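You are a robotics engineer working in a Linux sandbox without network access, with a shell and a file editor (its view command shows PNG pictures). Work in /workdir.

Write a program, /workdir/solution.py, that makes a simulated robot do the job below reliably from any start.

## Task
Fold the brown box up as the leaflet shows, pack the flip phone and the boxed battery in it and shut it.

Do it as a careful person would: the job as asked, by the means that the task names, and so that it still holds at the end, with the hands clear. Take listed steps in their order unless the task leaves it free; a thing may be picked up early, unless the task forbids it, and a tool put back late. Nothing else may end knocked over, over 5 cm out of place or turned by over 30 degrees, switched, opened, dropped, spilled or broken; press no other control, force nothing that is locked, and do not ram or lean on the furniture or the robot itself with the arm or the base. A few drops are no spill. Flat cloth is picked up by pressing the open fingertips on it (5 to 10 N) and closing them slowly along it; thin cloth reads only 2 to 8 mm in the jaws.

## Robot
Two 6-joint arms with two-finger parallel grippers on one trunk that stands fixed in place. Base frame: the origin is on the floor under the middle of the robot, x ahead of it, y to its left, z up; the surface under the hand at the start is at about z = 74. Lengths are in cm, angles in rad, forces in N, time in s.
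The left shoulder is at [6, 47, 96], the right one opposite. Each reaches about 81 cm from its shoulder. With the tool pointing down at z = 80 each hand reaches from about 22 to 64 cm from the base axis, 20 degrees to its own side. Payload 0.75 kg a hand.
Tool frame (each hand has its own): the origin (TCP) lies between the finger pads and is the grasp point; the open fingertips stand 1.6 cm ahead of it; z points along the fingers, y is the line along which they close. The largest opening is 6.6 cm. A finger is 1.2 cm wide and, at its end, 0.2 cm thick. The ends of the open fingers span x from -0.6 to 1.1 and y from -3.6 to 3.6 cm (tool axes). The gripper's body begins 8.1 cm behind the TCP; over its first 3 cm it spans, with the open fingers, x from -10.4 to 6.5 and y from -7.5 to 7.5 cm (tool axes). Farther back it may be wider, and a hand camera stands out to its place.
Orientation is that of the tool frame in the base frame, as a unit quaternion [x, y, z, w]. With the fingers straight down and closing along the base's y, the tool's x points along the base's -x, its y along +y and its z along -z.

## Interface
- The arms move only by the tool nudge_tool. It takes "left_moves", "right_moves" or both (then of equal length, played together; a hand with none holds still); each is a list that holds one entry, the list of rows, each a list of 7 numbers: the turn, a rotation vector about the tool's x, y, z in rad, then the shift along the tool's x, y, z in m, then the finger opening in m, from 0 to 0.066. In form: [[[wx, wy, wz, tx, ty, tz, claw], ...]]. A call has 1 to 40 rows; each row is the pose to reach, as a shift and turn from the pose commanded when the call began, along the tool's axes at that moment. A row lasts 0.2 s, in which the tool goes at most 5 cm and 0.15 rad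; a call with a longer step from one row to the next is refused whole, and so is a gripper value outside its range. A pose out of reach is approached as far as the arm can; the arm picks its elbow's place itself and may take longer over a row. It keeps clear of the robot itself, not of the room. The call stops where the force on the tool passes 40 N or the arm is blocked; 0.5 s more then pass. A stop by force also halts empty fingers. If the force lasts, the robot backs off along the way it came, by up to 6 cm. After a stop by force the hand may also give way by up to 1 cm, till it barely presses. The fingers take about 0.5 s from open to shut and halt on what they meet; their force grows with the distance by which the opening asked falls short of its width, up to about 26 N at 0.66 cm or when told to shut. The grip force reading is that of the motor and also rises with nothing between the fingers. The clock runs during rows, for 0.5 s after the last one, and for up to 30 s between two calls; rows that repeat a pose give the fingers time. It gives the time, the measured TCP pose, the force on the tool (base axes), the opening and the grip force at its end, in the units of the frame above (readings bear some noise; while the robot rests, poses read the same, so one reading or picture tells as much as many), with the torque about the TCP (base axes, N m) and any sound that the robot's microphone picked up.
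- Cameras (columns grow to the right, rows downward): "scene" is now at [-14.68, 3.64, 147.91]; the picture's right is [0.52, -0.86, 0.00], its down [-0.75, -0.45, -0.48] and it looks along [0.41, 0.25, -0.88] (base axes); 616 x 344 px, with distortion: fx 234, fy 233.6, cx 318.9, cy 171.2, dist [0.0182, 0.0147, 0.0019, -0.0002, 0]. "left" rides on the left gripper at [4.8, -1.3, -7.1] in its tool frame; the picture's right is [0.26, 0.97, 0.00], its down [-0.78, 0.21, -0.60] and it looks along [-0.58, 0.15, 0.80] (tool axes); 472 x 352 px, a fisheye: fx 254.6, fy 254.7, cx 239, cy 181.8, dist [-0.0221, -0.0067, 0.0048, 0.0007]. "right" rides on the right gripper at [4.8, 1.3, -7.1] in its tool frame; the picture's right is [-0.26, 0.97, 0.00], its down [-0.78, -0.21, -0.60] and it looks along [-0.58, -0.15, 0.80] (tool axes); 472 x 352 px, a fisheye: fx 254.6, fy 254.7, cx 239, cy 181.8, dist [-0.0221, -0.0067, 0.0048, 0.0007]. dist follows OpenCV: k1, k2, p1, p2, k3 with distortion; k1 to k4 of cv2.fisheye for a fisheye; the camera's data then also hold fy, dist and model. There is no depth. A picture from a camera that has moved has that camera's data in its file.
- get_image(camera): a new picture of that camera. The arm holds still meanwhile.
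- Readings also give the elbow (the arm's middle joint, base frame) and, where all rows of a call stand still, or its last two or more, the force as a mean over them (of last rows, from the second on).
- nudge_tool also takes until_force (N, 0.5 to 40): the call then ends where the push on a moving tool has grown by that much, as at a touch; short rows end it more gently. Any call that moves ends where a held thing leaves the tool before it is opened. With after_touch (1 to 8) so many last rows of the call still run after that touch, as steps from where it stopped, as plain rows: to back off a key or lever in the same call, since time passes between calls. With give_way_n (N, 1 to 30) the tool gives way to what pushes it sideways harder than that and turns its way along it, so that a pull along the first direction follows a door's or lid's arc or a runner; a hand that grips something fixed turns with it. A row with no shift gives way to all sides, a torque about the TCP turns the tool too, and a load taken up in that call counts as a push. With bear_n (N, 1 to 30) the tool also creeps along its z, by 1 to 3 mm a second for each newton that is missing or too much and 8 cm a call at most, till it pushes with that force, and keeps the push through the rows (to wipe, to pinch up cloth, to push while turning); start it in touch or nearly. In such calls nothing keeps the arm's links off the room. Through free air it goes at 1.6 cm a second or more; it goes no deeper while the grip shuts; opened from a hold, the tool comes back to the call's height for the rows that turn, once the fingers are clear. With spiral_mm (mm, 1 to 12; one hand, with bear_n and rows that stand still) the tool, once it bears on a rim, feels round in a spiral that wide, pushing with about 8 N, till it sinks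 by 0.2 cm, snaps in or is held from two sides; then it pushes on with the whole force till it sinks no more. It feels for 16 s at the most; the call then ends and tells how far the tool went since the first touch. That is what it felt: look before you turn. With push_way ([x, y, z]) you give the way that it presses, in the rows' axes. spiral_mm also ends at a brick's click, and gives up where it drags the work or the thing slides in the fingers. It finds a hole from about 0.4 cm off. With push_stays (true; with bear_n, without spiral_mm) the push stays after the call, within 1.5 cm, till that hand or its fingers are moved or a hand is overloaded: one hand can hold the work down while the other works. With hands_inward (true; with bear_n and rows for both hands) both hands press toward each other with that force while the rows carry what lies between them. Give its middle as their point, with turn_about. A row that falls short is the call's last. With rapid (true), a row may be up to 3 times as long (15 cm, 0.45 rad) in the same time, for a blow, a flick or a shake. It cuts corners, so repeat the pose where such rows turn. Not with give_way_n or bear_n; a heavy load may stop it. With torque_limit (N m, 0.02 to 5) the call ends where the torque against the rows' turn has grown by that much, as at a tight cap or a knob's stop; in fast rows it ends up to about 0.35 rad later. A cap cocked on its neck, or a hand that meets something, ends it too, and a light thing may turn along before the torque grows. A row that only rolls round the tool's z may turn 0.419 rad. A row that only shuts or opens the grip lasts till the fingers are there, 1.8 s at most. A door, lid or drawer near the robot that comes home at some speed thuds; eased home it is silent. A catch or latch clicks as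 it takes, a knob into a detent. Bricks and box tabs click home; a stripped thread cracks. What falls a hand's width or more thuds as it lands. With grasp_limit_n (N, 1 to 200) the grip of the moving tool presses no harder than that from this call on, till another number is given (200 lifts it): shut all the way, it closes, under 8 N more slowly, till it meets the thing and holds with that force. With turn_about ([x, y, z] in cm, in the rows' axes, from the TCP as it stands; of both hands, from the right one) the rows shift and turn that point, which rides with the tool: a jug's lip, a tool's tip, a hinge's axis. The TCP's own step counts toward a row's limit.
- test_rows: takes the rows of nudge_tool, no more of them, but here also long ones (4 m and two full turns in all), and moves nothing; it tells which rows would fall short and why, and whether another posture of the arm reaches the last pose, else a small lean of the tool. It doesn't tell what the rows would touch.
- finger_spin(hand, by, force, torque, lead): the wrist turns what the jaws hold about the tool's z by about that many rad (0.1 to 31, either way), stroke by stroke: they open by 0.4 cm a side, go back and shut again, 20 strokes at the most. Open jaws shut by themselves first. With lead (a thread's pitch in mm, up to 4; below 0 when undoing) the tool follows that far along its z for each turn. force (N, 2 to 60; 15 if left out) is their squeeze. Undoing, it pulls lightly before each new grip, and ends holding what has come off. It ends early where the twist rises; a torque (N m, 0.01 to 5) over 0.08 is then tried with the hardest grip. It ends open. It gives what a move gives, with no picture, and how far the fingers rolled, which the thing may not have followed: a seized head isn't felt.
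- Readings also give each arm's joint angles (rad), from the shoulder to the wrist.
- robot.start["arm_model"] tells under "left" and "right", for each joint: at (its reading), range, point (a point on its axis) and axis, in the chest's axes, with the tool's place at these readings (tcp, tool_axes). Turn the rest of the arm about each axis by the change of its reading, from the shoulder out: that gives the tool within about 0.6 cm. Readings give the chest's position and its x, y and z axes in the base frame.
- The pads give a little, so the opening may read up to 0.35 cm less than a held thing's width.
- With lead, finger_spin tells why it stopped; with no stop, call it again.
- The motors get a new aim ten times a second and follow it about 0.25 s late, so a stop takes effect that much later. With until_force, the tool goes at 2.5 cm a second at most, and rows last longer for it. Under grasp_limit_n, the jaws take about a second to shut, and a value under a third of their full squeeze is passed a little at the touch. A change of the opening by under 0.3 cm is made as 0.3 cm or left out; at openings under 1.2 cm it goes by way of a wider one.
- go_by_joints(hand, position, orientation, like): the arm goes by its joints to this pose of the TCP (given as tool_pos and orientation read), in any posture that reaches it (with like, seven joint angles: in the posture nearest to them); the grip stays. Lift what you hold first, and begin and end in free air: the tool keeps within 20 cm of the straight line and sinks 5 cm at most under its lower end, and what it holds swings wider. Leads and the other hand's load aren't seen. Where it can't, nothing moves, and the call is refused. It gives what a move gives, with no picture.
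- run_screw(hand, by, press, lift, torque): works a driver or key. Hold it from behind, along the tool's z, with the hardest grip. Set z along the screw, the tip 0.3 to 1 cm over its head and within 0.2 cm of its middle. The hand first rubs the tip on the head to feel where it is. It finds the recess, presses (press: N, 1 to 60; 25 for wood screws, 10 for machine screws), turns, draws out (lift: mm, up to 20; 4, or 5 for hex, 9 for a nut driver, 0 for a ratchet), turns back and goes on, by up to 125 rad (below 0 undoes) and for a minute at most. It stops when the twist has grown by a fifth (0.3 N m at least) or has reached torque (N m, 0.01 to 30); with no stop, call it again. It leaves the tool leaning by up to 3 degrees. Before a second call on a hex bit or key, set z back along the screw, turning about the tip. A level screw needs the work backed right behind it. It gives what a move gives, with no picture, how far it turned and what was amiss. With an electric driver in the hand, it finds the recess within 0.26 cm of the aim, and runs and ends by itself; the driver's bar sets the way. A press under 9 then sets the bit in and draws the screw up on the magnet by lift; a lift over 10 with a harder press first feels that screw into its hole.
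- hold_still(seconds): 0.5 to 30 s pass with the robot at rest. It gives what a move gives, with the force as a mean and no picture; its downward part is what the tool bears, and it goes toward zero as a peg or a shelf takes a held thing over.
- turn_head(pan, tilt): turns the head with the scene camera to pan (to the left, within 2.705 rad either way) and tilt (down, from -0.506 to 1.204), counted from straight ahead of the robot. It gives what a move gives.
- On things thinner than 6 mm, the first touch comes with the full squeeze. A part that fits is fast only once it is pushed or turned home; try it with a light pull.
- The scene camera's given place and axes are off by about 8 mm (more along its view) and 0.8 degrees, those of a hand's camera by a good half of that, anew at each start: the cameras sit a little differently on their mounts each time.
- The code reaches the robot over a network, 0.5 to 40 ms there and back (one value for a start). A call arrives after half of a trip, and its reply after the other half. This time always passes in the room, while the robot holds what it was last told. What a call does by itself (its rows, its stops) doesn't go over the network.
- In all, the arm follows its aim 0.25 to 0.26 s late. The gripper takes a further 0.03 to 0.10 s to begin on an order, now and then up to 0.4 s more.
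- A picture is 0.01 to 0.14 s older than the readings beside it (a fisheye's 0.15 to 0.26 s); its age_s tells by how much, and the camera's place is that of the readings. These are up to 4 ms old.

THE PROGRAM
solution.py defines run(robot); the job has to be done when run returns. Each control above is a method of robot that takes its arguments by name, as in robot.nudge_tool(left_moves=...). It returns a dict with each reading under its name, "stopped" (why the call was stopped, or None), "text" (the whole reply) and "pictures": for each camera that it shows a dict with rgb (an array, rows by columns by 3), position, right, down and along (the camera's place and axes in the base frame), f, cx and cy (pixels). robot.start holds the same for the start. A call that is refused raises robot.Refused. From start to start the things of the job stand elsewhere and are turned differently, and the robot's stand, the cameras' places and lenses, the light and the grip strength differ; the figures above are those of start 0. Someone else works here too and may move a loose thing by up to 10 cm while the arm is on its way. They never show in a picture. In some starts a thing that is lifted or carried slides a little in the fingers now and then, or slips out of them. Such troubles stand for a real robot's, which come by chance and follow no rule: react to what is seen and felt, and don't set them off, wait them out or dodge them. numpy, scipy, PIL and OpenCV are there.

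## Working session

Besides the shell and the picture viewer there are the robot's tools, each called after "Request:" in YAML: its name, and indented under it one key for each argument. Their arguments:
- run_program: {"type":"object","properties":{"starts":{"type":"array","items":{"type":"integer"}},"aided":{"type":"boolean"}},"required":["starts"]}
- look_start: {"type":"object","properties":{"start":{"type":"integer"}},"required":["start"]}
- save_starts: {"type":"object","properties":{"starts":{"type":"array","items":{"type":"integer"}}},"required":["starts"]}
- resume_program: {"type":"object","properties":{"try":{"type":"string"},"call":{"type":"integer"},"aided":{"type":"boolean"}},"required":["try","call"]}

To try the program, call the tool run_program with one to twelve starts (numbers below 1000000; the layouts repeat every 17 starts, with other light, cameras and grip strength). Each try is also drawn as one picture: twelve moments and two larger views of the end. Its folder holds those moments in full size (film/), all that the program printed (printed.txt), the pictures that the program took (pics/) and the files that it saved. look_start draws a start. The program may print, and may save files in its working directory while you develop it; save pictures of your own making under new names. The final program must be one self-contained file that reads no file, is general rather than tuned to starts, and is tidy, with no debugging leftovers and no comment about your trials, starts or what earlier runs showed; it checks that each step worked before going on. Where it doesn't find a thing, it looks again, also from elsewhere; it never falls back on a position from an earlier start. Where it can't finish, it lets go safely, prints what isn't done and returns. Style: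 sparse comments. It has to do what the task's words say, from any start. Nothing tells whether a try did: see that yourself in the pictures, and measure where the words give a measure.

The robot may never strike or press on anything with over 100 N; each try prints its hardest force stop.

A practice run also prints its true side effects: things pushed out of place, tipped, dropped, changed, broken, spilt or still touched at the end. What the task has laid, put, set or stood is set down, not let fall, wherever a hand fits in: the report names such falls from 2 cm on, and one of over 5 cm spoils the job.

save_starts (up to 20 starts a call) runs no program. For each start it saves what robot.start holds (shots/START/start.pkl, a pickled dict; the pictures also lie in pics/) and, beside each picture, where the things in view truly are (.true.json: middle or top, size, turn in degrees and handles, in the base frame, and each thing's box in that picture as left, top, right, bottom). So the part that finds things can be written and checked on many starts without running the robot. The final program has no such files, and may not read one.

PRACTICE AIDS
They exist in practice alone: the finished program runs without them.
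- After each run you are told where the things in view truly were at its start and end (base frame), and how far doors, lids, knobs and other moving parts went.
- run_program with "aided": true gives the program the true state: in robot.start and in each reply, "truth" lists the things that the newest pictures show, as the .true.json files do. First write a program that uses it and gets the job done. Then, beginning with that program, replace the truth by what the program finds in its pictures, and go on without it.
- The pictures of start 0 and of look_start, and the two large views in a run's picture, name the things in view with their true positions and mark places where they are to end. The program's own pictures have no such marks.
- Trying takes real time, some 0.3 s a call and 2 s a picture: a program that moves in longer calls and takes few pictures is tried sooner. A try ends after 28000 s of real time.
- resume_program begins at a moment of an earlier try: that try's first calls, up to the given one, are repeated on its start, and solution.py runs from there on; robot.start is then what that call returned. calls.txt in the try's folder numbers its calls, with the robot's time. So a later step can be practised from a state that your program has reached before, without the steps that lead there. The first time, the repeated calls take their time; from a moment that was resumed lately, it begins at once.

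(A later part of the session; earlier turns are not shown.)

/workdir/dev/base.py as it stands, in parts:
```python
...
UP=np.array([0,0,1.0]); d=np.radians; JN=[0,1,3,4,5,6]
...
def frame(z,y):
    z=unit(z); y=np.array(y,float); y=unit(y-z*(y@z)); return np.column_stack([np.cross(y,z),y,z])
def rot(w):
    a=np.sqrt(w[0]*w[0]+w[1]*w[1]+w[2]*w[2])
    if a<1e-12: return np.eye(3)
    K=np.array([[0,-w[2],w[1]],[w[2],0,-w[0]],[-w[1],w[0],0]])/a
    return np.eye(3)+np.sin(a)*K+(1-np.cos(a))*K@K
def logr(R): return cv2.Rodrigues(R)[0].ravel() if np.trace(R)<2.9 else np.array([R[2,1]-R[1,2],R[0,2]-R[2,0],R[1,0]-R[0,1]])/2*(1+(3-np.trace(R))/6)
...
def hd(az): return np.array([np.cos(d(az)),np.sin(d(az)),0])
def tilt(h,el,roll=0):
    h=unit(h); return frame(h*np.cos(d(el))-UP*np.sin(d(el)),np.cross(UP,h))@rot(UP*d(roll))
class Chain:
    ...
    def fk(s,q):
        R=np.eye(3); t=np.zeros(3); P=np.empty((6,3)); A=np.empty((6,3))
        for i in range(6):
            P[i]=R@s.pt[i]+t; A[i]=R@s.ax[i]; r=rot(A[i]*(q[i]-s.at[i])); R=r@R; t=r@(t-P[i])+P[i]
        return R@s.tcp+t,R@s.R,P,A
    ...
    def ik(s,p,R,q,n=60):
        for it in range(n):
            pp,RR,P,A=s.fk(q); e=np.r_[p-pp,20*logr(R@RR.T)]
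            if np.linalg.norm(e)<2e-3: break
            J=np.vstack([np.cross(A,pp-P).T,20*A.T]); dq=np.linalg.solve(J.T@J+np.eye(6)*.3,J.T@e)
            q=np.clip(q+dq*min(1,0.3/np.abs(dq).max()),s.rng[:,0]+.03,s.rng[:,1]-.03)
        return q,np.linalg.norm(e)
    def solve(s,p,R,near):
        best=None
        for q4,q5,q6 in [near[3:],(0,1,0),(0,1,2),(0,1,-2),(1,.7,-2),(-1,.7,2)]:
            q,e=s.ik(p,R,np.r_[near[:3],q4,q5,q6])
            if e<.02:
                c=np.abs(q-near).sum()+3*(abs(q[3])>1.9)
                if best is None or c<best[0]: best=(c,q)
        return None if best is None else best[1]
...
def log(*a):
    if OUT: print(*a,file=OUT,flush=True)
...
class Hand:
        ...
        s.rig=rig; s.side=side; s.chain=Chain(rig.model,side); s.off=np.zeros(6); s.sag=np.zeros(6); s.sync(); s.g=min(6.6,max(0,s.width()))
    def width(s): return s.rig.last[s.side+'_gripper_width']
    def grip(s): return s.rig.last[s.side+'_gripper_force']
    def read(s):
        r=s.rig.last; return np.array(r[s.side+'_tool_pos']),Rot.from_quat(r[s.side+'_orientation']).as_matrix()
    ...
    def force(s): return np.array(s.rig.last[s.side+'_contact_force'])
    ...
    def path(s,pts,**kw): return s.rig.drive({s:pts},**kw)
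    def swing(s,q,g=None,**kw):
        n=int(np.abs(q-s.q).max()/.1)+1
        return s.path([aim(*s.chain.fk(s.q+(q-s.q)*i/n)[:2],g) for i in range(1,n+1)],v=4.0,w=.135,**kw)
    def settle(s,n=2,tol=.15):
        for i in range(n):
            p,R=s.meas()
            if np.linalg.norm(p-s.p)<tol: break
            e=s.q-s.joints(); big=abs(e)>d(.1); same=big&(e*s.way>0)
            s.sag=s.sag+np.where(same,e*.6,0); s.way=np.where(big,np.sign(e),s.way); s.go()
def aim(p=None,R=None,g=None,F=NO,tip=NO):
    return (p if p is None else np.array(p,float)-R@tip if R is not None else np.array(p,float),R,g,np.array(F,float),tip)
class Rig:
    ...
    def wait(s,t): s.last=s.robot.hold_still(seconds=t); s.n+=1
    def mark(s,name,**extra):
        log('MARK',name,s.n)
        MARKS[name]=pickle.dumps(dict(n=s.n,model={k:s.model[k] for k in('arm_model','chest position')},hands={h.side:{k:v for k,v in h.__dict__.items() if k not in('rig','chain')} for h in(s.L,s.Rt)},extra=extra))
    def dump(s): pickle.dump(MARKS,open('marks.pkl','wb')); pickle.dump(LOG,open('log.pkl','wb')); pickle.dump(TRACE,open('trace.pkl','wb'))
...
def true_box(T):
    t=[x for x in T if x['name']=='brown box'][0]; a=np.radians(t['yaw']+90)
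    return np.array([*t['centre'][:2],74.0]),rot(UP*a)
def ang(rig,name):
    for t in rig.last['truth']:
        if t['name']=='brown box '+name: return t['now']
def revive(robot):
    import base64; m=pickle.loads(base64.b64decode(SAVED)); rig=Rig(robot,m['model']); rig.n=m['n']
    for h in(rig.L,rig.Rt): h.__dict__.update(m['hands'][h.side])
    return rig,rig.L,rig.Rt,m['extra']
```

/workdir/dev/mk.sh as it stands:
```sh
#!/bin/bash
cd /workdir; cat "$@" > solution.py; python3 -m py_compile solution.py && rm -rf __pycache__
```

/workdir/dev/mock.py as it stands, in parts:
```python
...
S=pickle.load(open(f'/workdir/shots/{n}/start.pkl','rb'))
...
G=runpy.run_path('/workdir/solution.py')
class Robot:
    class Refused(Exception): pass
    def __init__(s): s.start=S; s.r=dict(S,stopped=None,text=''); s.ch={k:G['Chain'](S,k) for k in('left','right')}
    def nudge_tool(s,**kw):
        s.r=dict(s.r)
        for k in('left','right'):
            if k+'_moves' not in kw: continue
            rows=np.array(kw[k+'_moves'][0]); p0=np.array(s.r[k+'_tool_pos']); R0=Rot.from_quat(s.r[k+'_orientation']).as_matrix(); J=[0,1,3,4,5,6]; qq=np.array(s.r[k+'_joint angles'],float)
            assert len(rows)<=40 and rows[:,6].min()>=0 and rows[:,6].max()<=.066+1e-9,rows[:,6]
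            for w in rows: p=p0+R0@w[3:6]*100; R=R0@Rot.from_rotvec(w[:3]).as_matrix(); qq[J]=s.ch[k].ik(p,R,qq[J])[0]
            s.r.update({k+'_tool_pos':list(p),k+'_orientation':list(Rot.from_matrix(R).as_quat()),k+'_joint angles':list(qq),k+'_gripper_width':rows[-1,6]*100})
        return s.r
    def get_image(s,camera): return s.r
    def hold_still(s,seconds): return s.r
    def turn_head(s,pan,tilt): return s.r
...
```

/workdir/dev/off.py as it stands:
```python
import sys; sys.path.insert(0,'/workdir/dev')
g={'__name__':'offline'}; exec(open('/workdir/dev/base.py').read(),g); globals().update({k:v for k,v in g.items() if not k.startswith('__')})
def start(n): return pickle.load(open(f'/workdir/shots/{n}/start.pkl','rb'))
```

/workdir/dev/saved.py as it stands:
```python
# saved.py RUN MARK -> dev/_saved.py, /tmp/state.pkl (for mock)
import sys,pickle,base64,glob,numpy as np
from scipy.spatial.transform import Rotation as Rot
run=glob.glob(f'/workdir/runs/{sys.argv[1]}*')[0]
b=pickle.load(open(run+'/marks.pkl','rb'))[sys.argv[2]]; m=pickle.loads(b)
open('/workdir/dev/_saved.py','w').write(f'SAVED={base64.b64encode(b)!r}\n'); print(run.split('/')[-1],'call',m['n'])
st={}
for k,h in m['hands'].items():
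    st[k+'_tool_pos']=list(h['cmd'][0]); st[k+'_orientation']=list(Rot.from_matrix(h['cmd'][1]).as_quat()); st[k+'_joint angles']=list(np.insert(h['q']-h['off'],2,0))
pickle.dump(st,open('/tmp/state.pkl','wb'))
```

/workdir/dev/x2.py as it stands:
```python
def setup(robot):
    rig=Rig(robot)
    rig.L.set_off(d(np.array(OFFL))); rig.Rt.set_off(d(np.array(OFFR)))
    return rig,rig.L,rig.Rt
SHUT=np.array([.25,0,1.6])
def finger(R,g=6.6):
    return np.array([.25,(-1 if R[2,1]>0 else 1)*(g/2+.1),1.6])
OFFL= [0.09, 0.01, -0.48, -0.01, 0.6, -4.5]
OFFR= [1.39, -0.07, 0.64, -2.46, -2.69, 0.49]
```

```bash
cd /workdir
python3 - <<'E'
s=open('/workdir/dev/mock.py').read()
s=s.replace("class Robot:","""from scipy.spatial import cKDTree
def boxpts(x,y,z,h=1.2):
    g=np.array(np.meshgrid(*[np.linspace(a,b,max(2,int((b-a)/h)+1)) for a,b in(x,y,z)])).reshape(3,-1).T
    return g[np.any((g==g.min(0))|(g==g.max(0)),1)]
BODY=np.vstack([boxpts((-2.8,2.8),(-7.5,7.5),(-10.5,-7.5)),boxpts((-2.8,2.8),(-3.5,3.5),(-20,-10.5)),boxpts((4.5,6.8),(-2.5,2.5),(-9.8,-7.4)),boxpts((-12,-7),(-2.3,2.3),(-14,-9))])
def fingers(g): return np.array([[x,k*(g/2+y),1.6-b] for b in np.arange(0,7.6,1.) for x in(-.23-.35*b,.25,.74+.21*b) for y in(.09*b,.23+.41*b) for k in(-1,1)])
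def cloud(ch,q,g):
    p,R,P,A=ch.fk(q); arm=np.array([P[4]+(P[2]-P[4])*t+2.8*np.array(o) for t in np.linspace(0,1,16) for o in[(1,0,0),(-1,0,0),(0,1,0),(0,-1,0),(0,0,1),(0,0,-1)]])
    return p+BODY@R.T,p+fingers(g)@R.T,arm,np.linalg.norm(P[4]-P[1])
class Robot:""")
s=s.replace("        s.r=dict(s.r)\n","        s.r=dict(s.r); Q={}; s.n=getattr(s,'n',S.get('n',0))+1\n")
s=s.replace("qq[J]=s.ch[k].ik(p,R,qq[J])[0]","qq[J]=s.ch[k].ik(p,R,qq[J])[0]; Q.setdefault(k,[]).append((qq[J].copy(),w[6]*100))")
s=s.replace("        return s.r\n    def get_image(s,camera): return s.r\n    def hold_still(s,seconds): return s.r","""        m=dict(hands=99,plate=99,table=99,leaflet=99,reach=99,q5=99)
        for i in range(len(rows)):
            C={k:cloud(s.ch[k],*(Q[k][i] if k in Q else (np.array(s.r[k+'_joint angles'])[J],s.r[k+'_gripper_width']))) for k in('left','right')}
            m['hands']=min(m['hands'],cKDTree(np.vstack(C['left'][:3])).query(np.vstack(C['right'][:3]))[0].min())
            for k in Q:
                X=np.vstack(C[k][:3]); m['plate']=min(m['plate'],np.maximum(X[:,0]-18.5,X[:,2]-83.3).min()); m['table']=min(m['table'],C[k][0][:,2].min()-74)
                m['leaflet']=min(m['leaflet'],(58+.35*(X[:,2]-74)-X[:,0]).min()); m['reach']=min(m['reach'],60.6-C[k][3]); m['q5']=min(m['q5'],abs(Q[k][i][0][4])*10)
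        bad={k:round(float(v),1) for k,v in m.items() if v<2.5}
        if bad: print('call',s.n,list(Q),bad)
        return s.r
    def get_image(s,camera): s.n=getattr(s,'n',S.get('n',0))+1; return s.r
    def hold_still(s,seconds): s.n=getattr(s,'n',S.get('n',0))+1; return s.r""")
open('/workdir/dev/mock.py','w').write(s)
s=open('/workdir/dev/saved.py').read()
s=s.replace("st={}","st={'n':m['n']}\nif m.get('truth'): st['truth']=m['truth']")
open('/workdir/dev/saved.py','w').write(s)
s=open('/workdir/dev/base.py').read()
s=s.replace("dict(n=s.n,model=","dict(n=s.n,truth=s.last.get('truth'),model=")
open('/workdir/dev/base.py','w').write(s)
E
cat > dev/p1.py <<'E'
FLAPS={'left side':((0,9.15),(0,1),4.3),'right side':((2,-9.15),(0,-1),4.3),'left lid wing':((16.4,8.73),(0,1),3.49),'right lid wing':((16.4,-8.73),(0,-1),3.49),'lid flap':((20.33,0),(1,0),3.5),'inner wall':((-10.3,0),(-1,0),4.39)}
CARD=.28; ZT=.17
class Box:
    def __init__(s,rig): s.rig=rig; s.ang={}; s.update()
    def update(s):
        T=s.rig.last['truth']
        if any(t['name']=='brown box' for t in T): s.o,s.B=true_box(T); s.o=s.o+UP*ZT
        else: log('NO BOX IN TRUTH')
        s.ang.update({t['name'][10:]:t['now'] for t in T if 'now' in t})
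    def at(s,u,v,z=0): return s.o+s.B@np.array([u,v,z],float)
    def dir(s,u,v): return s.B@np.array([u,v,0.])
    def local(s,p): return s.B.T@(p-s.o)
def fold_pass(rig,hand,box,name,sgn,goal,hold):
    (hu,hv),nn,Lf=FLAPS[name]; H=box.at(hu,hv); n=box.dir(*nn); a=np.cross(n,UP); R0=frame(-UP,sgn*n); th0=max(box.ang[name],0)
    def P(s,z,phi,g,gg=None,F=0):
        return aim(H+n*s+UP*z,rot(a*d(phi))@R0,g if gg is None else max(gg,0),-UP*F,np.array([.25,-sgn*g/2,1.6]))
    def tips(tag):
        g=hand.width(); a,b=[hand.at(np.array([.25,k*sgn*g/2,1.6]))-H for k in(-1,1)]
        log('RES #%d %s [%.2f %.2f | %.2f %.2f] g%.2f %.0fN Fz%.0f '%(rig.n,tag,a@n,a[2],b@n,b[2],g,hand.grip(),hand.force()[2]),ang(rig,name),'slid %.2f'%((true_box(rig.last['truth'])[0]-box.o)@n)); return a@n,g
    flat=th0<7; edge=Lf*np.cos(d(th0))+.14*np.sin(d(th0)); s=max(-4.3,edge+.5-6.6); f0=-3.7 if flat else -1; z=CARD; press=17
    if np.linalg.norm(hand.p-H)>9 or np.linalg.norm(logr(hand.R@R0.T))>1:
        hand.swing(hand.chain.solve(*P(s,7,f0,6.6)[:2],hand.q),6.6)
    top=Lf*np.sin(d(th0))+1.2
    hand.path([P(s,top+1,f0,6.6),P(s,top,f0,6.6)]); hand.settle()
    hand.path([P(s,z,f0,6.6),P(s,z,f0,6.6,F=press)],v=.6); tips('down')
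    g=edge-s
    hand.path([P(s,z,f0,g,g-(1.6 if flat else .8),press)],hold=3,grasp_limit_n=13 if flat else 18); s,g=tips('closed')
    hf=max(0,Lf*np.sin(d(th0))-.2)
    def G(f): return -s*np.cos(d(f))+np.sqrt(max(Lf**2-(hf-s*np.sin(d(f)))**2,0))
    if hf-s*np.sin(d(40))<.55*Lf or flat:
        top=30 if flat else 40
        hand.path([P(s,z,f,G(f),G(f)-.8,press) for f in np.arange(5,top+1,5)],hold=10); s,g=tips('lifted'); phi=top
    else:
        r=min(2.6,-s*.68); pts=[]
        def tip(th):
            x,y=r*np.cos(d(th))+.14*np.sin(d(th))-s,r*np.sin(d(th))-.14*np.cos(d(th))-.14
            return np.degrees(np.arctan2(y,x)),np.hypot(x,y)
        f1,g1=tip(min(goal,120))
        for f in np.linspace(0,f1,9)[1:]:
            gg=max(G(f),g1); pts.append(P(s,z,f,gg,gg-.6,press))
        pts+=[P(s,z,f1,x,x-.5,press) for x in np.arange(gg-.5,g1,-.5)]
        hand.path(pts); tips('turned')
        for th in np.linspace(min(goal,120),goal,4):
            phi,g=tip(th); pts.append(P(s,z,phi,g,g-.35,press))
        hand.path(pts[-4:],hold=2,grasp_limit_n=200); tips('goal%d'%goal); rig.wait(hold); s,g=tips('held')
    hand.path([P(s,z,phi,g,g,5),P(s,z+.5,phi,g,g)]+[P(s,z+.5,phi,x,x) for x in np.linspace(g,6.6,5)[1:]]+[P(s,z+.5,10,6.6),P(s,5.5,0,6.6)],touch=True); tips('off'); box.update()
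def fold(rig,hand,box,name,sgn,goal,want,hold=8):
    for k in range(5):
        fold_pass(rig,hand,box,name,sgn,goal,hold)
        if box.ang[name]>want or not REAL: break
import os; REAL=os.getcwd()!='/tmp/mock'
def park(hand):
    hand.swing(hand.chain.solve(np.array([30,-25,95.]),tilt(hd(45),70),hand.q),0)
E
cat > dev/e13.py <<'E'
def run(robot):
    rig,L,Rr=setup(robot); box=Box(rig)
    try:
        park(Rr)
        fold(rig,L,box,'left side',1,142,80); rig.mark('side1')
        if not REAL:
            for t in (20,50,70): box.ang['left side']=t; fold_pass(rig,L,box,'left side',1,142,8)
    finally: rig.dump()
E
dev/mk.sh dev/base.py dev/x2.py dev/p1.py dev/e13.py; python3 dev/mock.py 2
```

```text
call 15 ['left'] {'table': 2.2}
call 22 ['left'] {'table': 2.0}
call 23 ['left'] {'table': 1.5}
call 31 ['left'] {'table': 1.7}
call 32 ['left'] {'table': 1.3}
mock ok
```

```bash
cd /workdir && cat dev/base.py
```

```text
import numpy as np, cv2, json, pickle
from scipy.spatial.transform import Rotation as Rot
np.set_printoptions(precision=2,suppress=True,linewidth=200)
UP=np.array([0,0,1.0]); d=np.radians; JN=[0,1,3,4,5,6]
def unit(v): v=np.array(v,float); return v/np.linalg.norm(v)
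def frame(z,y):
    z=unit(z); y=np.array(y,float); y=unit(y-z*(y@z)); return np.column_stack([np.cross(y,z),y,z])
def rot(w):
    a=np.sqrt(w[0]*w[0]+w[1]*w[1]+w[2]*w[2])
    if a<1e-12: return np.eye(3)
    K=np.array([[0,-w[2],w[1]],[w[2],0,-w[0]],[-w[1],w[0],0]])/a
    return np.eye(3)+np.sin(a)*K+(1-np.cos(a))*K@K
def logr(R): return cv2.Rodrigues(R)[0].ravel() if np.trace(R)<2.9 else np.array([R[2,1]-R[1,2],R[0,2]-R[2,0],R[1,0]-R[0,1]])/2*(1+(3-np.trace(R))/6)
def ortho(R): u,_,vt=np.linalg.svd(R); return u@vt
def hd(az): return np.array([np.cos(d(az)),np.sin(d(az)),0])
def tilt(h,el,roll=0):
    h=unit(h); return frame(h*np.cos(d(el))-UP*np.sin(d(el)),np.cross(UP,h))@rot(UP*d(roll))
class Chain:
    def __init__(s,start,side):
        m=start['arm_model'][side]; c=np.array(start['chest position'])
        s.at=np.array(m['at'])[JN]; s.rng=np.array(m['range'])[JN]; s.pt=np.array(m['point'])[JN]+c
        s.ax=np.array([unit(m['axis'][j]) for j in JN]); s.tcp=np.array(m['tcp'])+c; s.R=ortho(np.array(m['tool_axes']).T)
    def fk(s,q):
        R=np.eye(3); t=np.zeros(3); P=np.empty((6,3)); A=np.empty((6,3))
        for i in range(6):
            P[i]=R@s.pt[i]+t; A[i]=R@s.ax[i]; r=rot(A[i]*(q[i]-s.at[i])); R=r@R; t=r@(t-P[i])+P[i]
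        return R@s.tcp+t,R@s.R,P,A
    def jac(s,q,at=None):
        p,R,P,A=s.fk(q); return np.vstack([np.cross(A,(p if at is None else at)-P).T,A.T])
    def ik(s,p,R,q,n=60):
        for it in range(n):
            pp,RR,P,A=s.fk(q); e=np.r_[p-pp,20*logr(R@RR.T)]
            if np.linalg.norm(e)<2e-3: break
            J=np.vstack([np.cross(A,pp-P).T,20*A.T]); dq=np.linalg.solve(J.T@J+np.eye(6)*.3,J.T@e)
            q=np.clip(q+dq*min(1,0.3/np.abs(dq).max()),s.rng[:,0]+.03,s.rng[:,1]-.03)
        return q,np.linalg.norm(e)
    def solve(s,p,R,near):
        best=None
        for q4,q5,q6 in [near[3:],(0,1,0),(0,1,2),(0,1,-2),(1,.7,-2),(-1,.7,2)]:
            q,e=s.ik(p,R,np.r_[near[:3],q4,q5,q6])
            if e<.02:
                c=np.abs(q-near).sum()+3*(abs(q[3])>1.9)
                if best is None or c<best[0]: best=(c,q)
        return None if best is None else best[1]
MARKS={}; LOG=[]; TRACE=[]; OUT=open('out.txt','w') if __name__!='offline' else None
def log(*a):
    if OUT: print(*a,file=OUT,flush=True)
class Unreachable(Exception): pass
STIFF=np.array([43,265,227,10,37,10.4])*100; FRIC=d(np.array([.25,.56,.52,.13,.15,.25])); NO=np.zeros(3)
class Hand:
    """Aims are true poses of a point of the tool; the command lies beyond them by sag, friction and the wanted push."""
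    def __init__(s,rig,side):
        s.rig=rig; s.side=side; s.chain=Chain(rig.model,side); s.off=np.zeros(6); s.sag=np.zeros(6); s.sync(); s.g=min(6.6,max(0,s.width()))
    def width(s): return s.rig.last[s.side+'_gripper_width']
    def grip(s): return s.rig.last[s.side+'_gripper_force']
    def read(s):
        r=s.rig.last; return np.array(r[s.side+'_tool_pos']),Rot.from_quat(r[s.side+'_orientation']).as_matrix()
    def joints(s): return s.chain.ik(*s.read(),np.array(s.rig.last[s.side+'_joint angles'])[JN],3)[0]+s.off
    def meas(s): return s.chain.fk(s.joints())[:2]
    def at(s,tip): p,R=s.meas(); return p+R@tip
    def sync(s): s.cmd=s.read(); s.q=s.joints(); s.p,s.R=s.meas(); s.way=np.zeros(6); s.F=NO; s.load=np.zeros(6); s.tip=NO
    def set_off(s,off): s.q=s.q-s.off+off; s.off=off; s.p,s.R=s.chain.fk(s.q)[:2]
    def force(s): return np.array(s.rig.last[s.side+'_contact_force'])
    def go(s,p=None,R=None,g=None,F=NO,tip=NO,**kw): return s.rig.drive({s:[aim(p,R,g,F,tip)]},**kw)
    def path(s,pts,**kw): return s.rig.drive({s:pts},**kw)
    def swing(s,q,g=None,**kw):
        n=int(np.abs(q-s.q).max()/.1)+1
        return s.path([aim(*s.chain.fk(s.q+(q-s.q)*i/n)[:2],g) for i in range(1,n+1)],v=4.0,w=.135,**kw)
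    def settle(s,n=2,tol=.15):
        for i in range(n):
            p,R=s.meas()
            if np.linalg.norm(p-s.p)<tol: break
            e=s.q-s.joints(); big=abs(e)>d(.1); same=big&(e*s.way>0)
            s.sag=s.sag+np.where(same,e*.6,0); s.way=np.where(big,np.sign(e),s.way); s.go()
def aim(p=None,R=None,g=None,F=NO,tip=NO):
    return (p if p is None else np.array(p,float)-R@tip if R is not None else np.array(p,float),R,g,np.array(F,float),tip)
class Rig:
    def __init__(s,robot,model=None):
        s.robot=robot; s.last=robot.start; s.model=model or robot.start; s.L=Hand(s,'left'); s.Rt=Hand(s,'right'); s.n=0
    def drive(s,paths,v=3.0,w=0.12,hold=0,touch=False,**kw):
        seq={h:[] for h in paths}; cur={h:(h.p,h.R,h.g,h.F,h.tip) for h in paths}; before={h:h.joints() for h in paths}
        for k in range(max(len(x) for x in paths.values())):
            n=1; tgt={}
            for h,pts in paths.items():
                tgt[h]=t=tuple(c if x is None else x for x,c in zip(pts[min(k,len(pts)-1)],cur[h]))
                n=max(n,int(np.ceil(np.linalg.norm(t[0]-cur[h][0])/v-1e-6)),int(np.ceil(np.linalg.norm(logr(cur[h][1].T@t[1]))/w-1e-6)),int(np.linalg.norm(t[3]-cur[h][3])/8))
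            for h in paths:
                (p0,R0,_,F0,_),(p1,R1,g1,F1,tip)=cur[h],tgt[h]; dw=logr(R0.T@R1)
                for f in np.arange(1,n+1)/n:
                    R=R0@rot(dw*f); seq[h].append(((p0+R0@tip)*(1-f)+(p1+R1@tip)*f-R@tip,R,g1,F0+(F1-F0)*f,tip))
                cur[h]=tgt[h]
        rows=[]; st={h:(h.q,h.load,h.way) for h in seq}; prev={h:h.cmd for h in seq}
        for i in range(len(next(iter(seq.values())))):
            row={}; n=1
            for h in seq:
                p,R,g,F,tip=seq[h][i]; q0,l0,way=st[h]; q,e=h.chain.ik(p,R,q0)
                if e>.15: raise Unreachable(f'{h.side} {p} {q} {e}')
                load=h.chain.jac(q,p+R@tip)[:3].T@F/STIFF
                way=np.clip(way+(q+load-q0-l0)/d(.12),-1,1); st[h]=(q,load,way)
                c=h.chain.fk(q-h.off+h.sag+FRIC*way+load)[:2]; row[h]=(c,seq[h][i],st[h])
                n=max(n,int(np.linalg.norm(c[0]-prev[h][0])/4.9)+1,int(np.linalg.norm(logr(prev[h][1].T@c[1]))/.147)+1)
            for k in range(1,n+1):
                rows.append({h:((prev[h][0]+(r[0][0]-prev[h][0])*k/n,prev[h][1]@rot(logr(prev[h][1].T@r[0][1])*k/n)),r[1],r[2]) for h,r in row.items()})
            prev={h:row[h][0] for h in seq}
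        rows+=[rows[-1]]*hold; touch=touch or any(x[3].any() for h in seq for x in seq[h][-1:])
        for a in range(0,len(rows),40):
            part=rows[a:a+40]
            args={h.side+'_moves':[[[*map(float,logr(h.cmd[1].T@r[h][0][1])),*map(float,h.cmd[1].T@(r[h][0][0]-h.cmd[0])/100),float(r[h][1][2])/100] for r in part]] for h in seq}
            s.last=s.robot.nudge_tool(**args,**kw); s.n+=1
            for h in seq: h.cmd,(h.p,h.R,h.g,h.F,h.tip),(h.q,h.load,h.way)=part[-1][h]
            extra=[l for l in s.last['text'].split('\n') if l.strip() and not l.startswith(('t:','left_','right_','chest','head pan','left joints','right joints','stops so far'))]
            if extra: log('   !',' | '.join(extra)[:250])
            if s.last['stopped'] or 'out of reach' in s.last['text']:
                for h in seq: h.sync()
                touch=True; break
        for h in seq:
            m,Rm=h.meas(); t=cur[h]; q=h.joints()
            if not touch:
                moved=((q-before[h])*h.way>d(.2))&(abs(h.way)>.9); h.sag=np.clip(h.sag+np.where(moved,.5*(h.q-q),0),-.06,.06)
            TRACE.append(dict(side=h.side,p=h.p,R=h.R,q=h.q,sag=h.sag.copy(),off=h.off,read={k:v for k,v in s.last.items() if k not in('pictures','text','truth')}))
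            log(f'#{s.n}',h.side[0],t[0].round(1),'err',m-t[0],np.degrees(logr(Rm@t[1].T)).round(1),'F',h.force(),'g',h.width(),h.grip(),s.last['stopped'] or '')
        return s.last
    def pic(s,cam,tag=''):
        r=s.robot.get_image(camera=cam); s.n+=1
        c=r['pictures'][cam]
        LOG.append(dict(cam=cam,tag=tag,pic=c,read={k:v for k,v in s.last.items() if k not in('pictures','text')},truth=r.get('truth')))
        if 'truth' in r: s.last=dict(s.last,truth=r['truth'])
        return c
    def head(s,pan,tilt): s.last=s.robot.turn_head(pan=pan,tilt=tilt); s.n+=1
    def wait(s,t): s.last=s.robot.hold_still(seconds=t); s.n+=1
    def mark(s,name,**extra):
        log('MARK',name,s.n)
        MARKS[name]=pickle.dumps(dict(n=s.n,truth=s.last.get('truth'),model={k:s.model[k] for k in('arm_model','chest position')},hands={h.side:{k:v for k,v in h.__dict__.items() if k not in('rig','chain')} for h in(s.L,s.Rt)},extra=extra))
    def dump(s): pickle.dump(MARKS,open('marks.pkl','wb')); pickle.dump(LOG,open('log.pkl','wb')); pickle.dump(TRACE,open('trace.pkl','wb'))
    def truth(s,tag=''):
        T=s.last.get('truth') or []
        o=[]
        for t in T:
            if t['name']=='brown box': o.insert(0,f"BOX {t['centre']} {t['yaw']} t{t['tilt']}")
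            elif 'now' in t and abs(t['now'])>0.5: o.append(f"{t['name'][10:]}={t['now']:.0f}")
        log('   T',tag,'; '.join(o))
def true_box(T):
    t=[x for x in T if x['name']=='brown box'][0]; a=np.radians(t['yaw']+90)
    return np.array([*t['centre'][:2],74.0]),rot(UP*a)
def ang(rig,name):
    for t in rig.last['truth']:
        if t['name']=='brown box '+name: return t['now']
def revive(robot):
    import base64; m=pickle.loads(base64.b64decode(SAVED)); rig=Rig(robot,m['model']); rig.n=m['n']
    for h in(rig.L,rig.Rt): h.__dict__.update(m['hands'][h.side])
    return rig,rig.L,rig.Rt,m['extra']
```

```bash
cd /workdir && cat dev/x2.py dev/p1.py dev/e13.py && cat dev/mock.py dev/saved.py dev/out.sh dev/mk.sh
```

```text
def setup(robot):
    rig=Rig(robot)
    rig.L.set_off(d(np.array(OFFL))); rig.Rt.set_off(d(np.array(OFFR)))
    return rig,rig.L,rig.Rt
SHUT=np.array([.25,0,1.6])
def finger(R,g=6.6):
    return np.array([.25,(-1 if R[2,1]>0 else 1)*(g/2+.1),1.6])
OFFL= [0.09, 0.01, -0.48, -0.01, 0.6, -4.5]
OFFR= [1.39, -0.07, 0.64, -2.46, -2.69, 0.49]
FLAPS={'left side':((0,9.15),(0,1),4.3),'right side':((2,-9.15),(0,-1),4.3),'left lid wing':((16.4,8.73),(0,1),3.49),'right lid wing':((16.4,-8.73),(0,-1),3.49),'lid flap':((20.33,0),(1,0),3.5),'inner wall':((-10.3,0),(-1,0),4.39)}
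CARD=.28; ZT=.17
class Box:
    def __init__(s,rig): s.rig=rig; s.ang={}; s.update()
    def update(s):
        T=s.rig.last['truth']
        if any(t['name']=='brown box' for t in T): s.o,s.B=true_box(T); s.o=s.o+UP*ZT
        else: log('NO BOX IN TRUTH')
        s.ang.update({t['name'][10:]:t['now'] for t in T if 'now' in t})
    def at(s,u,v,z=0): return s.o+s.B@np.array([u,v,z],float)
    def dir(s,u,v): return s.B@np.array([u,v,0.])
    def local(s,p): return s.B.T@(p-s.o)
def fold_pass(rig,hand,box,name,sgn,goal,hold):
    (hu,hv),nn,Lf=FLAPS[name]; H=box.at(hu,hv); n=box.dir(*nn); a=np.cross(n,UP); R0=frame(-UP,sgn*n); th0=max(box.ang[name],0)
    def P(s,z,phi,g,gg=None,F=0):
        return aim(H+n*s+UP*z,rot(a*d(phi))@R0,g if gg is None else max(gg,0),-UP*F,np.array([.25,-sgn*g/2,1.6]))
    def tips(tag):
        g=hand.width(); a,b=[hand.at(np.array([.25,k*sgn*g/2,1.6]))-H for k in(-1,1)]
        log('RES #%d %s [%.2f %.2f | %.2f %.2f] g%.2f %.0fN Fz%.0f '%(rig.n,tag,a@n,a[2],b@n,b[2],g,hand.grip(),hand.force()[2]),ang(rig,name),'slid %.2f'%((true_box(rig.last['truth'])[0]-box.o)@n)); return a@n,g
    flat=th0<7; edge=Lf*np.cos(d(th0))+.14*np.sin(d(th0)); s=max(-4.3,edge+.5-6.6); f0=-3.7 if flat else -1; z=CARD; press=17
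    if np.linalg.norm(hand.p-H)>9 or np.linalg.norm(logr(hand.R@R0.T))>1:
        hand.swing(hand.chain.solve(*P(s,7,f0,6.6)[:2],hand.q),6.6)
    top=Lf*np.sin(d(th0))+1.2
    hand.path([P(s,top+1,f0,6.6),P(s,top,f0,6.6)]); hand.settle()
    hand.path([P(s,z,f0,6.6),P(s,z,f0,6.6,F=press)],v=.6); tips('down')
    g=edge-s
    hand.path([P(s,z,f0,g,g-(1.6 if flat else .8),press)],hold=3,grasp_limit_n=13 if flat else 18); s,g=tips('closed')
    hf=max(0,Lf*np.sin(d(th0))-.2)
    def G(f): return -s*np.cos(d(f))+np.sqrt(max(Lf**2-(hf-s*np.sin(d(f)))**2,0))
    if hf-s*np.sin(d(40))<.55*Lf or flat:
        top=30 if flat else 40
        hand.path([P(s,z,f,G(f),G(f)-.8,press) for f in np.arange(5,top+1,5)],hold=10); s,g=tips('lifted'); phi=top
    else:
        r=min(2.6,-s*.68); pts=[]
        def tip(th):
            x,y=r*np.cos(d(th))+.14*np.sin(d(th))-s,r*np.sin(d(th))-.14*np.cos(d(th))-.14
            return np.degrees(np.arctan2(y,x)),np.hypot(x,y)
        f1,g1=tip(min(goal,120))
        for f in np.linspace(0,f1,9)[1:]:
            gg=max(G(f),g1); pts.append(P(s,z,f,gg,gg-.6,press))
        pts+=[P(s,z,f1,x,x-.5,press) for x in np.arange(gg-.5,g1,-.5)]
        hand.path(pts); tips('turned')
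        for th in np.linspace(min(goal,120),goal,4):
            phi,g=tip(th); pts.append(P(s,z,phi,g,g-.35,press))
        hand.path(pts[-4:],hold=2,grasp_limit_n=200); tips('goal%d'%goal); rig.wait(hold); s,g=tips('held')
    hand.path([P(s,z,phi,g,g,5),P(s,z+.5,phi,g,g)]+[P(s,z+.5,phi,x,x) for x in np.linspace(g,6.6,5)[1:]]+[P(s,z+.5,10,6.6),P(s,5.5,0,6.6)],touch=True); tips('off'); box.update()
def fold(rig,hand,box,name,sgn,goal,want,hold=8):
    for k in range(5):
        fold_pass(rig,hand,box,name,sgn,goal,hold)
        if box.ang[name]>want or not REAL: break
import os; REAL=os.getcwd()!='/tmp/mock'
def park(hand):
    hand.swing(hand.chain.solve(np.array([30,-25,95.]),tilt(hd(45),70),hand.q),0)
def run(robot):
    rig,L,Rr=setup(robot); box=Box(rig)
    try:
        park(Rr)
        fold(rig,L,box,'left side',1,142,80); rig.mark('side1')
        if not REAL:
            for t in (20,50,70): box.ang['left side']=t; fold_pass(rig,L,box,'left side',1,142,8)
    finally: rig.dump()
# dry run of solution.py on an ideal robot: python3 dev/mock.py START [state.pkl]
import sys,pickle,json,glob,os,runpy,numpy as np
from scipy.spatial.transform import Rotation as Rot
n=sys.argv[1] if len(sys.argv)>1 else '2'
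S=pickle.load(open(f'/workdir/shots/{n}/start.pkl','rb'))
T=json.load(open(glob.glob(f'/workdir/shots/{n}/pics/*scene.true.json')[0])); S['truth']=T if isinstance(T,list) else T['things']
if len(sys.argv)>2: S.update(pickle.load(open(sys.argv[2],'rb')))
os.makedirs('/tmp/mock',exist_ok=True); os.chdir('/tmp/mock')
G=runpy.run_path('/workdir/solution.py')
from scipy.spatial import cKDTree
def boxpts(x,y,z,h=1.2):
    g=np.array(np.meshgrid(*[np.linspace(a,b,max(2,int((b-a)/h)+1)) for a,b in(x,y,z)])).reshape(3,-1).T
    return g[np.any((g==g.min(0))|(g==g.max(0)),1)]
BODY=np.vstack([boxpts((-2.8,2.8),(-7.5,7.5),(-10.5,-7.5)),boxpts((-2.8,2.8),(-3.5,3.5),(-20,-10.5)),boxpts((4.5,6.8),(-2.5,2.5),(-9.8,-7.4)),boxpts((-12,-7),(-2.3,2.3),(-14,-9))])
def fingers(g): return np.array([[x,k*(g/2+y),1.6-b] for b in np.arange(0,7.6,1.) for x in(-.23-.35*b,.25,.74+.21*b) for y in(.09*b,.23+.41*b) for k in(-1,1)])
def cloud(ch,q,g):
    p,R,P,A=ch.fk(q); arm=np.array([P[4]+(P[2]-P[4])*t+2.8*np.array(o) for t in np.linspace(0,1,16) for o in[(1,0,0),(-1,0,0),(0,1,0),(0,-1,0),(0,0,1),(0,0,-1)]])
    return p+BODY@R.T,p+fingers(g)@R.T,arm,np.linalg.norm(P[4]-P[1])
class Robot:
    class Refused(Exception): pass
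    def __init__(s): s.start=S; s.r=dict(S,stopped=None,text=''); s.ch={k:G['Chain'](S,k) for k in('left','right')}
    def nudge_tool(s,**kw):
        s.r=dict(s.r); Q={}; s.n=getattr(s,'n',S.get('n',0))+1
        for k in('left','right'):
            if k+'_moves' not in kw: continue
            rows=np.array(kw[k+'_moves'][0]); p0=np.array(s.r[k+'_tool_pos']); R0=Rot.from_quat(s.r[k+'_orientation']).as_matrix(); J=[0,1,3,4,5,6]; qq=np.array(s.r[k+'_joint angles'],float)
            assert len(rows)<=40 and rows[:,6].min()>=0 and rows[:,6].max()<=.066+1e-9,rows[:,6]
            for w in rows: p=p0+R0@w[3:6]*100; R=R0@Rot.from_rotvec(w[:3]).as_matrix(); qq[J]=s.ch[k].ik(p,R,qq[J])[0]; Q.setdefault(k,[]).append((qq[J].copy(),w[6]*100))
            s.r.update({k+'_tool_pos':list(p),k+'_orientation':list(Rot.from_matrix(R).as_quat()),k+'_joint angles':list(qq),k+'_gripper_width':rows[-1,6]*100})
        m=dict(hands=99,plate=99,table=99,leaflet=99,reach=99,q5=99)
        for i in range(len(rows)):
            C={k:cloud(s.ch[k],*(Q[k][i] if k in Q else (np.array(s.r[k+'_joint angles'])[J],s.r[k+'_gripper_width']))) for k in('left','right')}
            m['hands']=min(m['hands'],cKDTree(np.vstack(C['left'][:3])).query(np.vstack(C['right'][:3]))[0].min())
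            for k in Q:
                X=np.vstack(C[k][:3]); m['plate']=min(m['plate'],np.maximum(X[:,0]-18.5,X[:,2]-83.3).min()); m['table']=min(m['table'],C[k][0][:,2].min()-74)
                m['leaflet']=min(m['leaflet'],(58+.35*(X[:,2]-74)-X[:,0]).min()); m['reach']=min(m['reach'],60.6-C[k][3]); m['q5']=min(m['q5'],abs(Q[k][i][0][4])*10)
        bad={k:round(float(v),1) for k,v in m.items() if v<2.5}
        if bad: print('call',s.n,list(Q),bad)
        return s.r
    def get_image(s,camera): s.n=getattr(s,'n',S.get('n',0))+1; return s.r
    def hold_still(s,seconds): s.n=getattr(s,'n',S.get('n',0))+1; return s.r
    def turn_head(s,pan,tilt): return s.r
G['run'](Robot()); print('mock ok')
# saved.py RUN MARK -> dev/_saved.py, /tmp/state.pkl (for mock)
import sys,pickle,base64,glob,numpy as np
from scipy.spatial.transform import Rotation as Rot
run=glob.glob(f'/workdir/runs/{sys.argv[1]}*')[0]
b=pickle.load(open(run+'/marks.pkl','rb'))[sys.argv[2]]; m=pickle.loads(b)
open('/workdir/dev/_saved.py','w').write(f'SAVED={base64.b64encode(b)!r}\n'); print(run.split('/')[-1],'call',m['n'])
st={'n':m['n']}
if m.get('truth'): st['truth']=m['truth']
for k,h in m['hands'].items():
    st[k+'_tool_pos']=list(h['cmd'][0]); st[k+'_orientation']=list(Rot.from_matrix(h['cmd'][1]).as_quat()); st[k+'_joint angles']=list(np.insert(h['q']-h['off'],2,0))
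pickle.dump(st,open('/tmp/state.pkl','wb'))
#!/bin/bash
cd /workdir; f=$(ls -d runs/* | tail -1); echo $f; grep -E "${1:-.}" $f/out.txt | cut -c1-${2:-190}
#!/bin/bash
cd /workdir; cat "$@" > solution.py; python3 -m py_compile solution.py && rm -rf __pycache__
```

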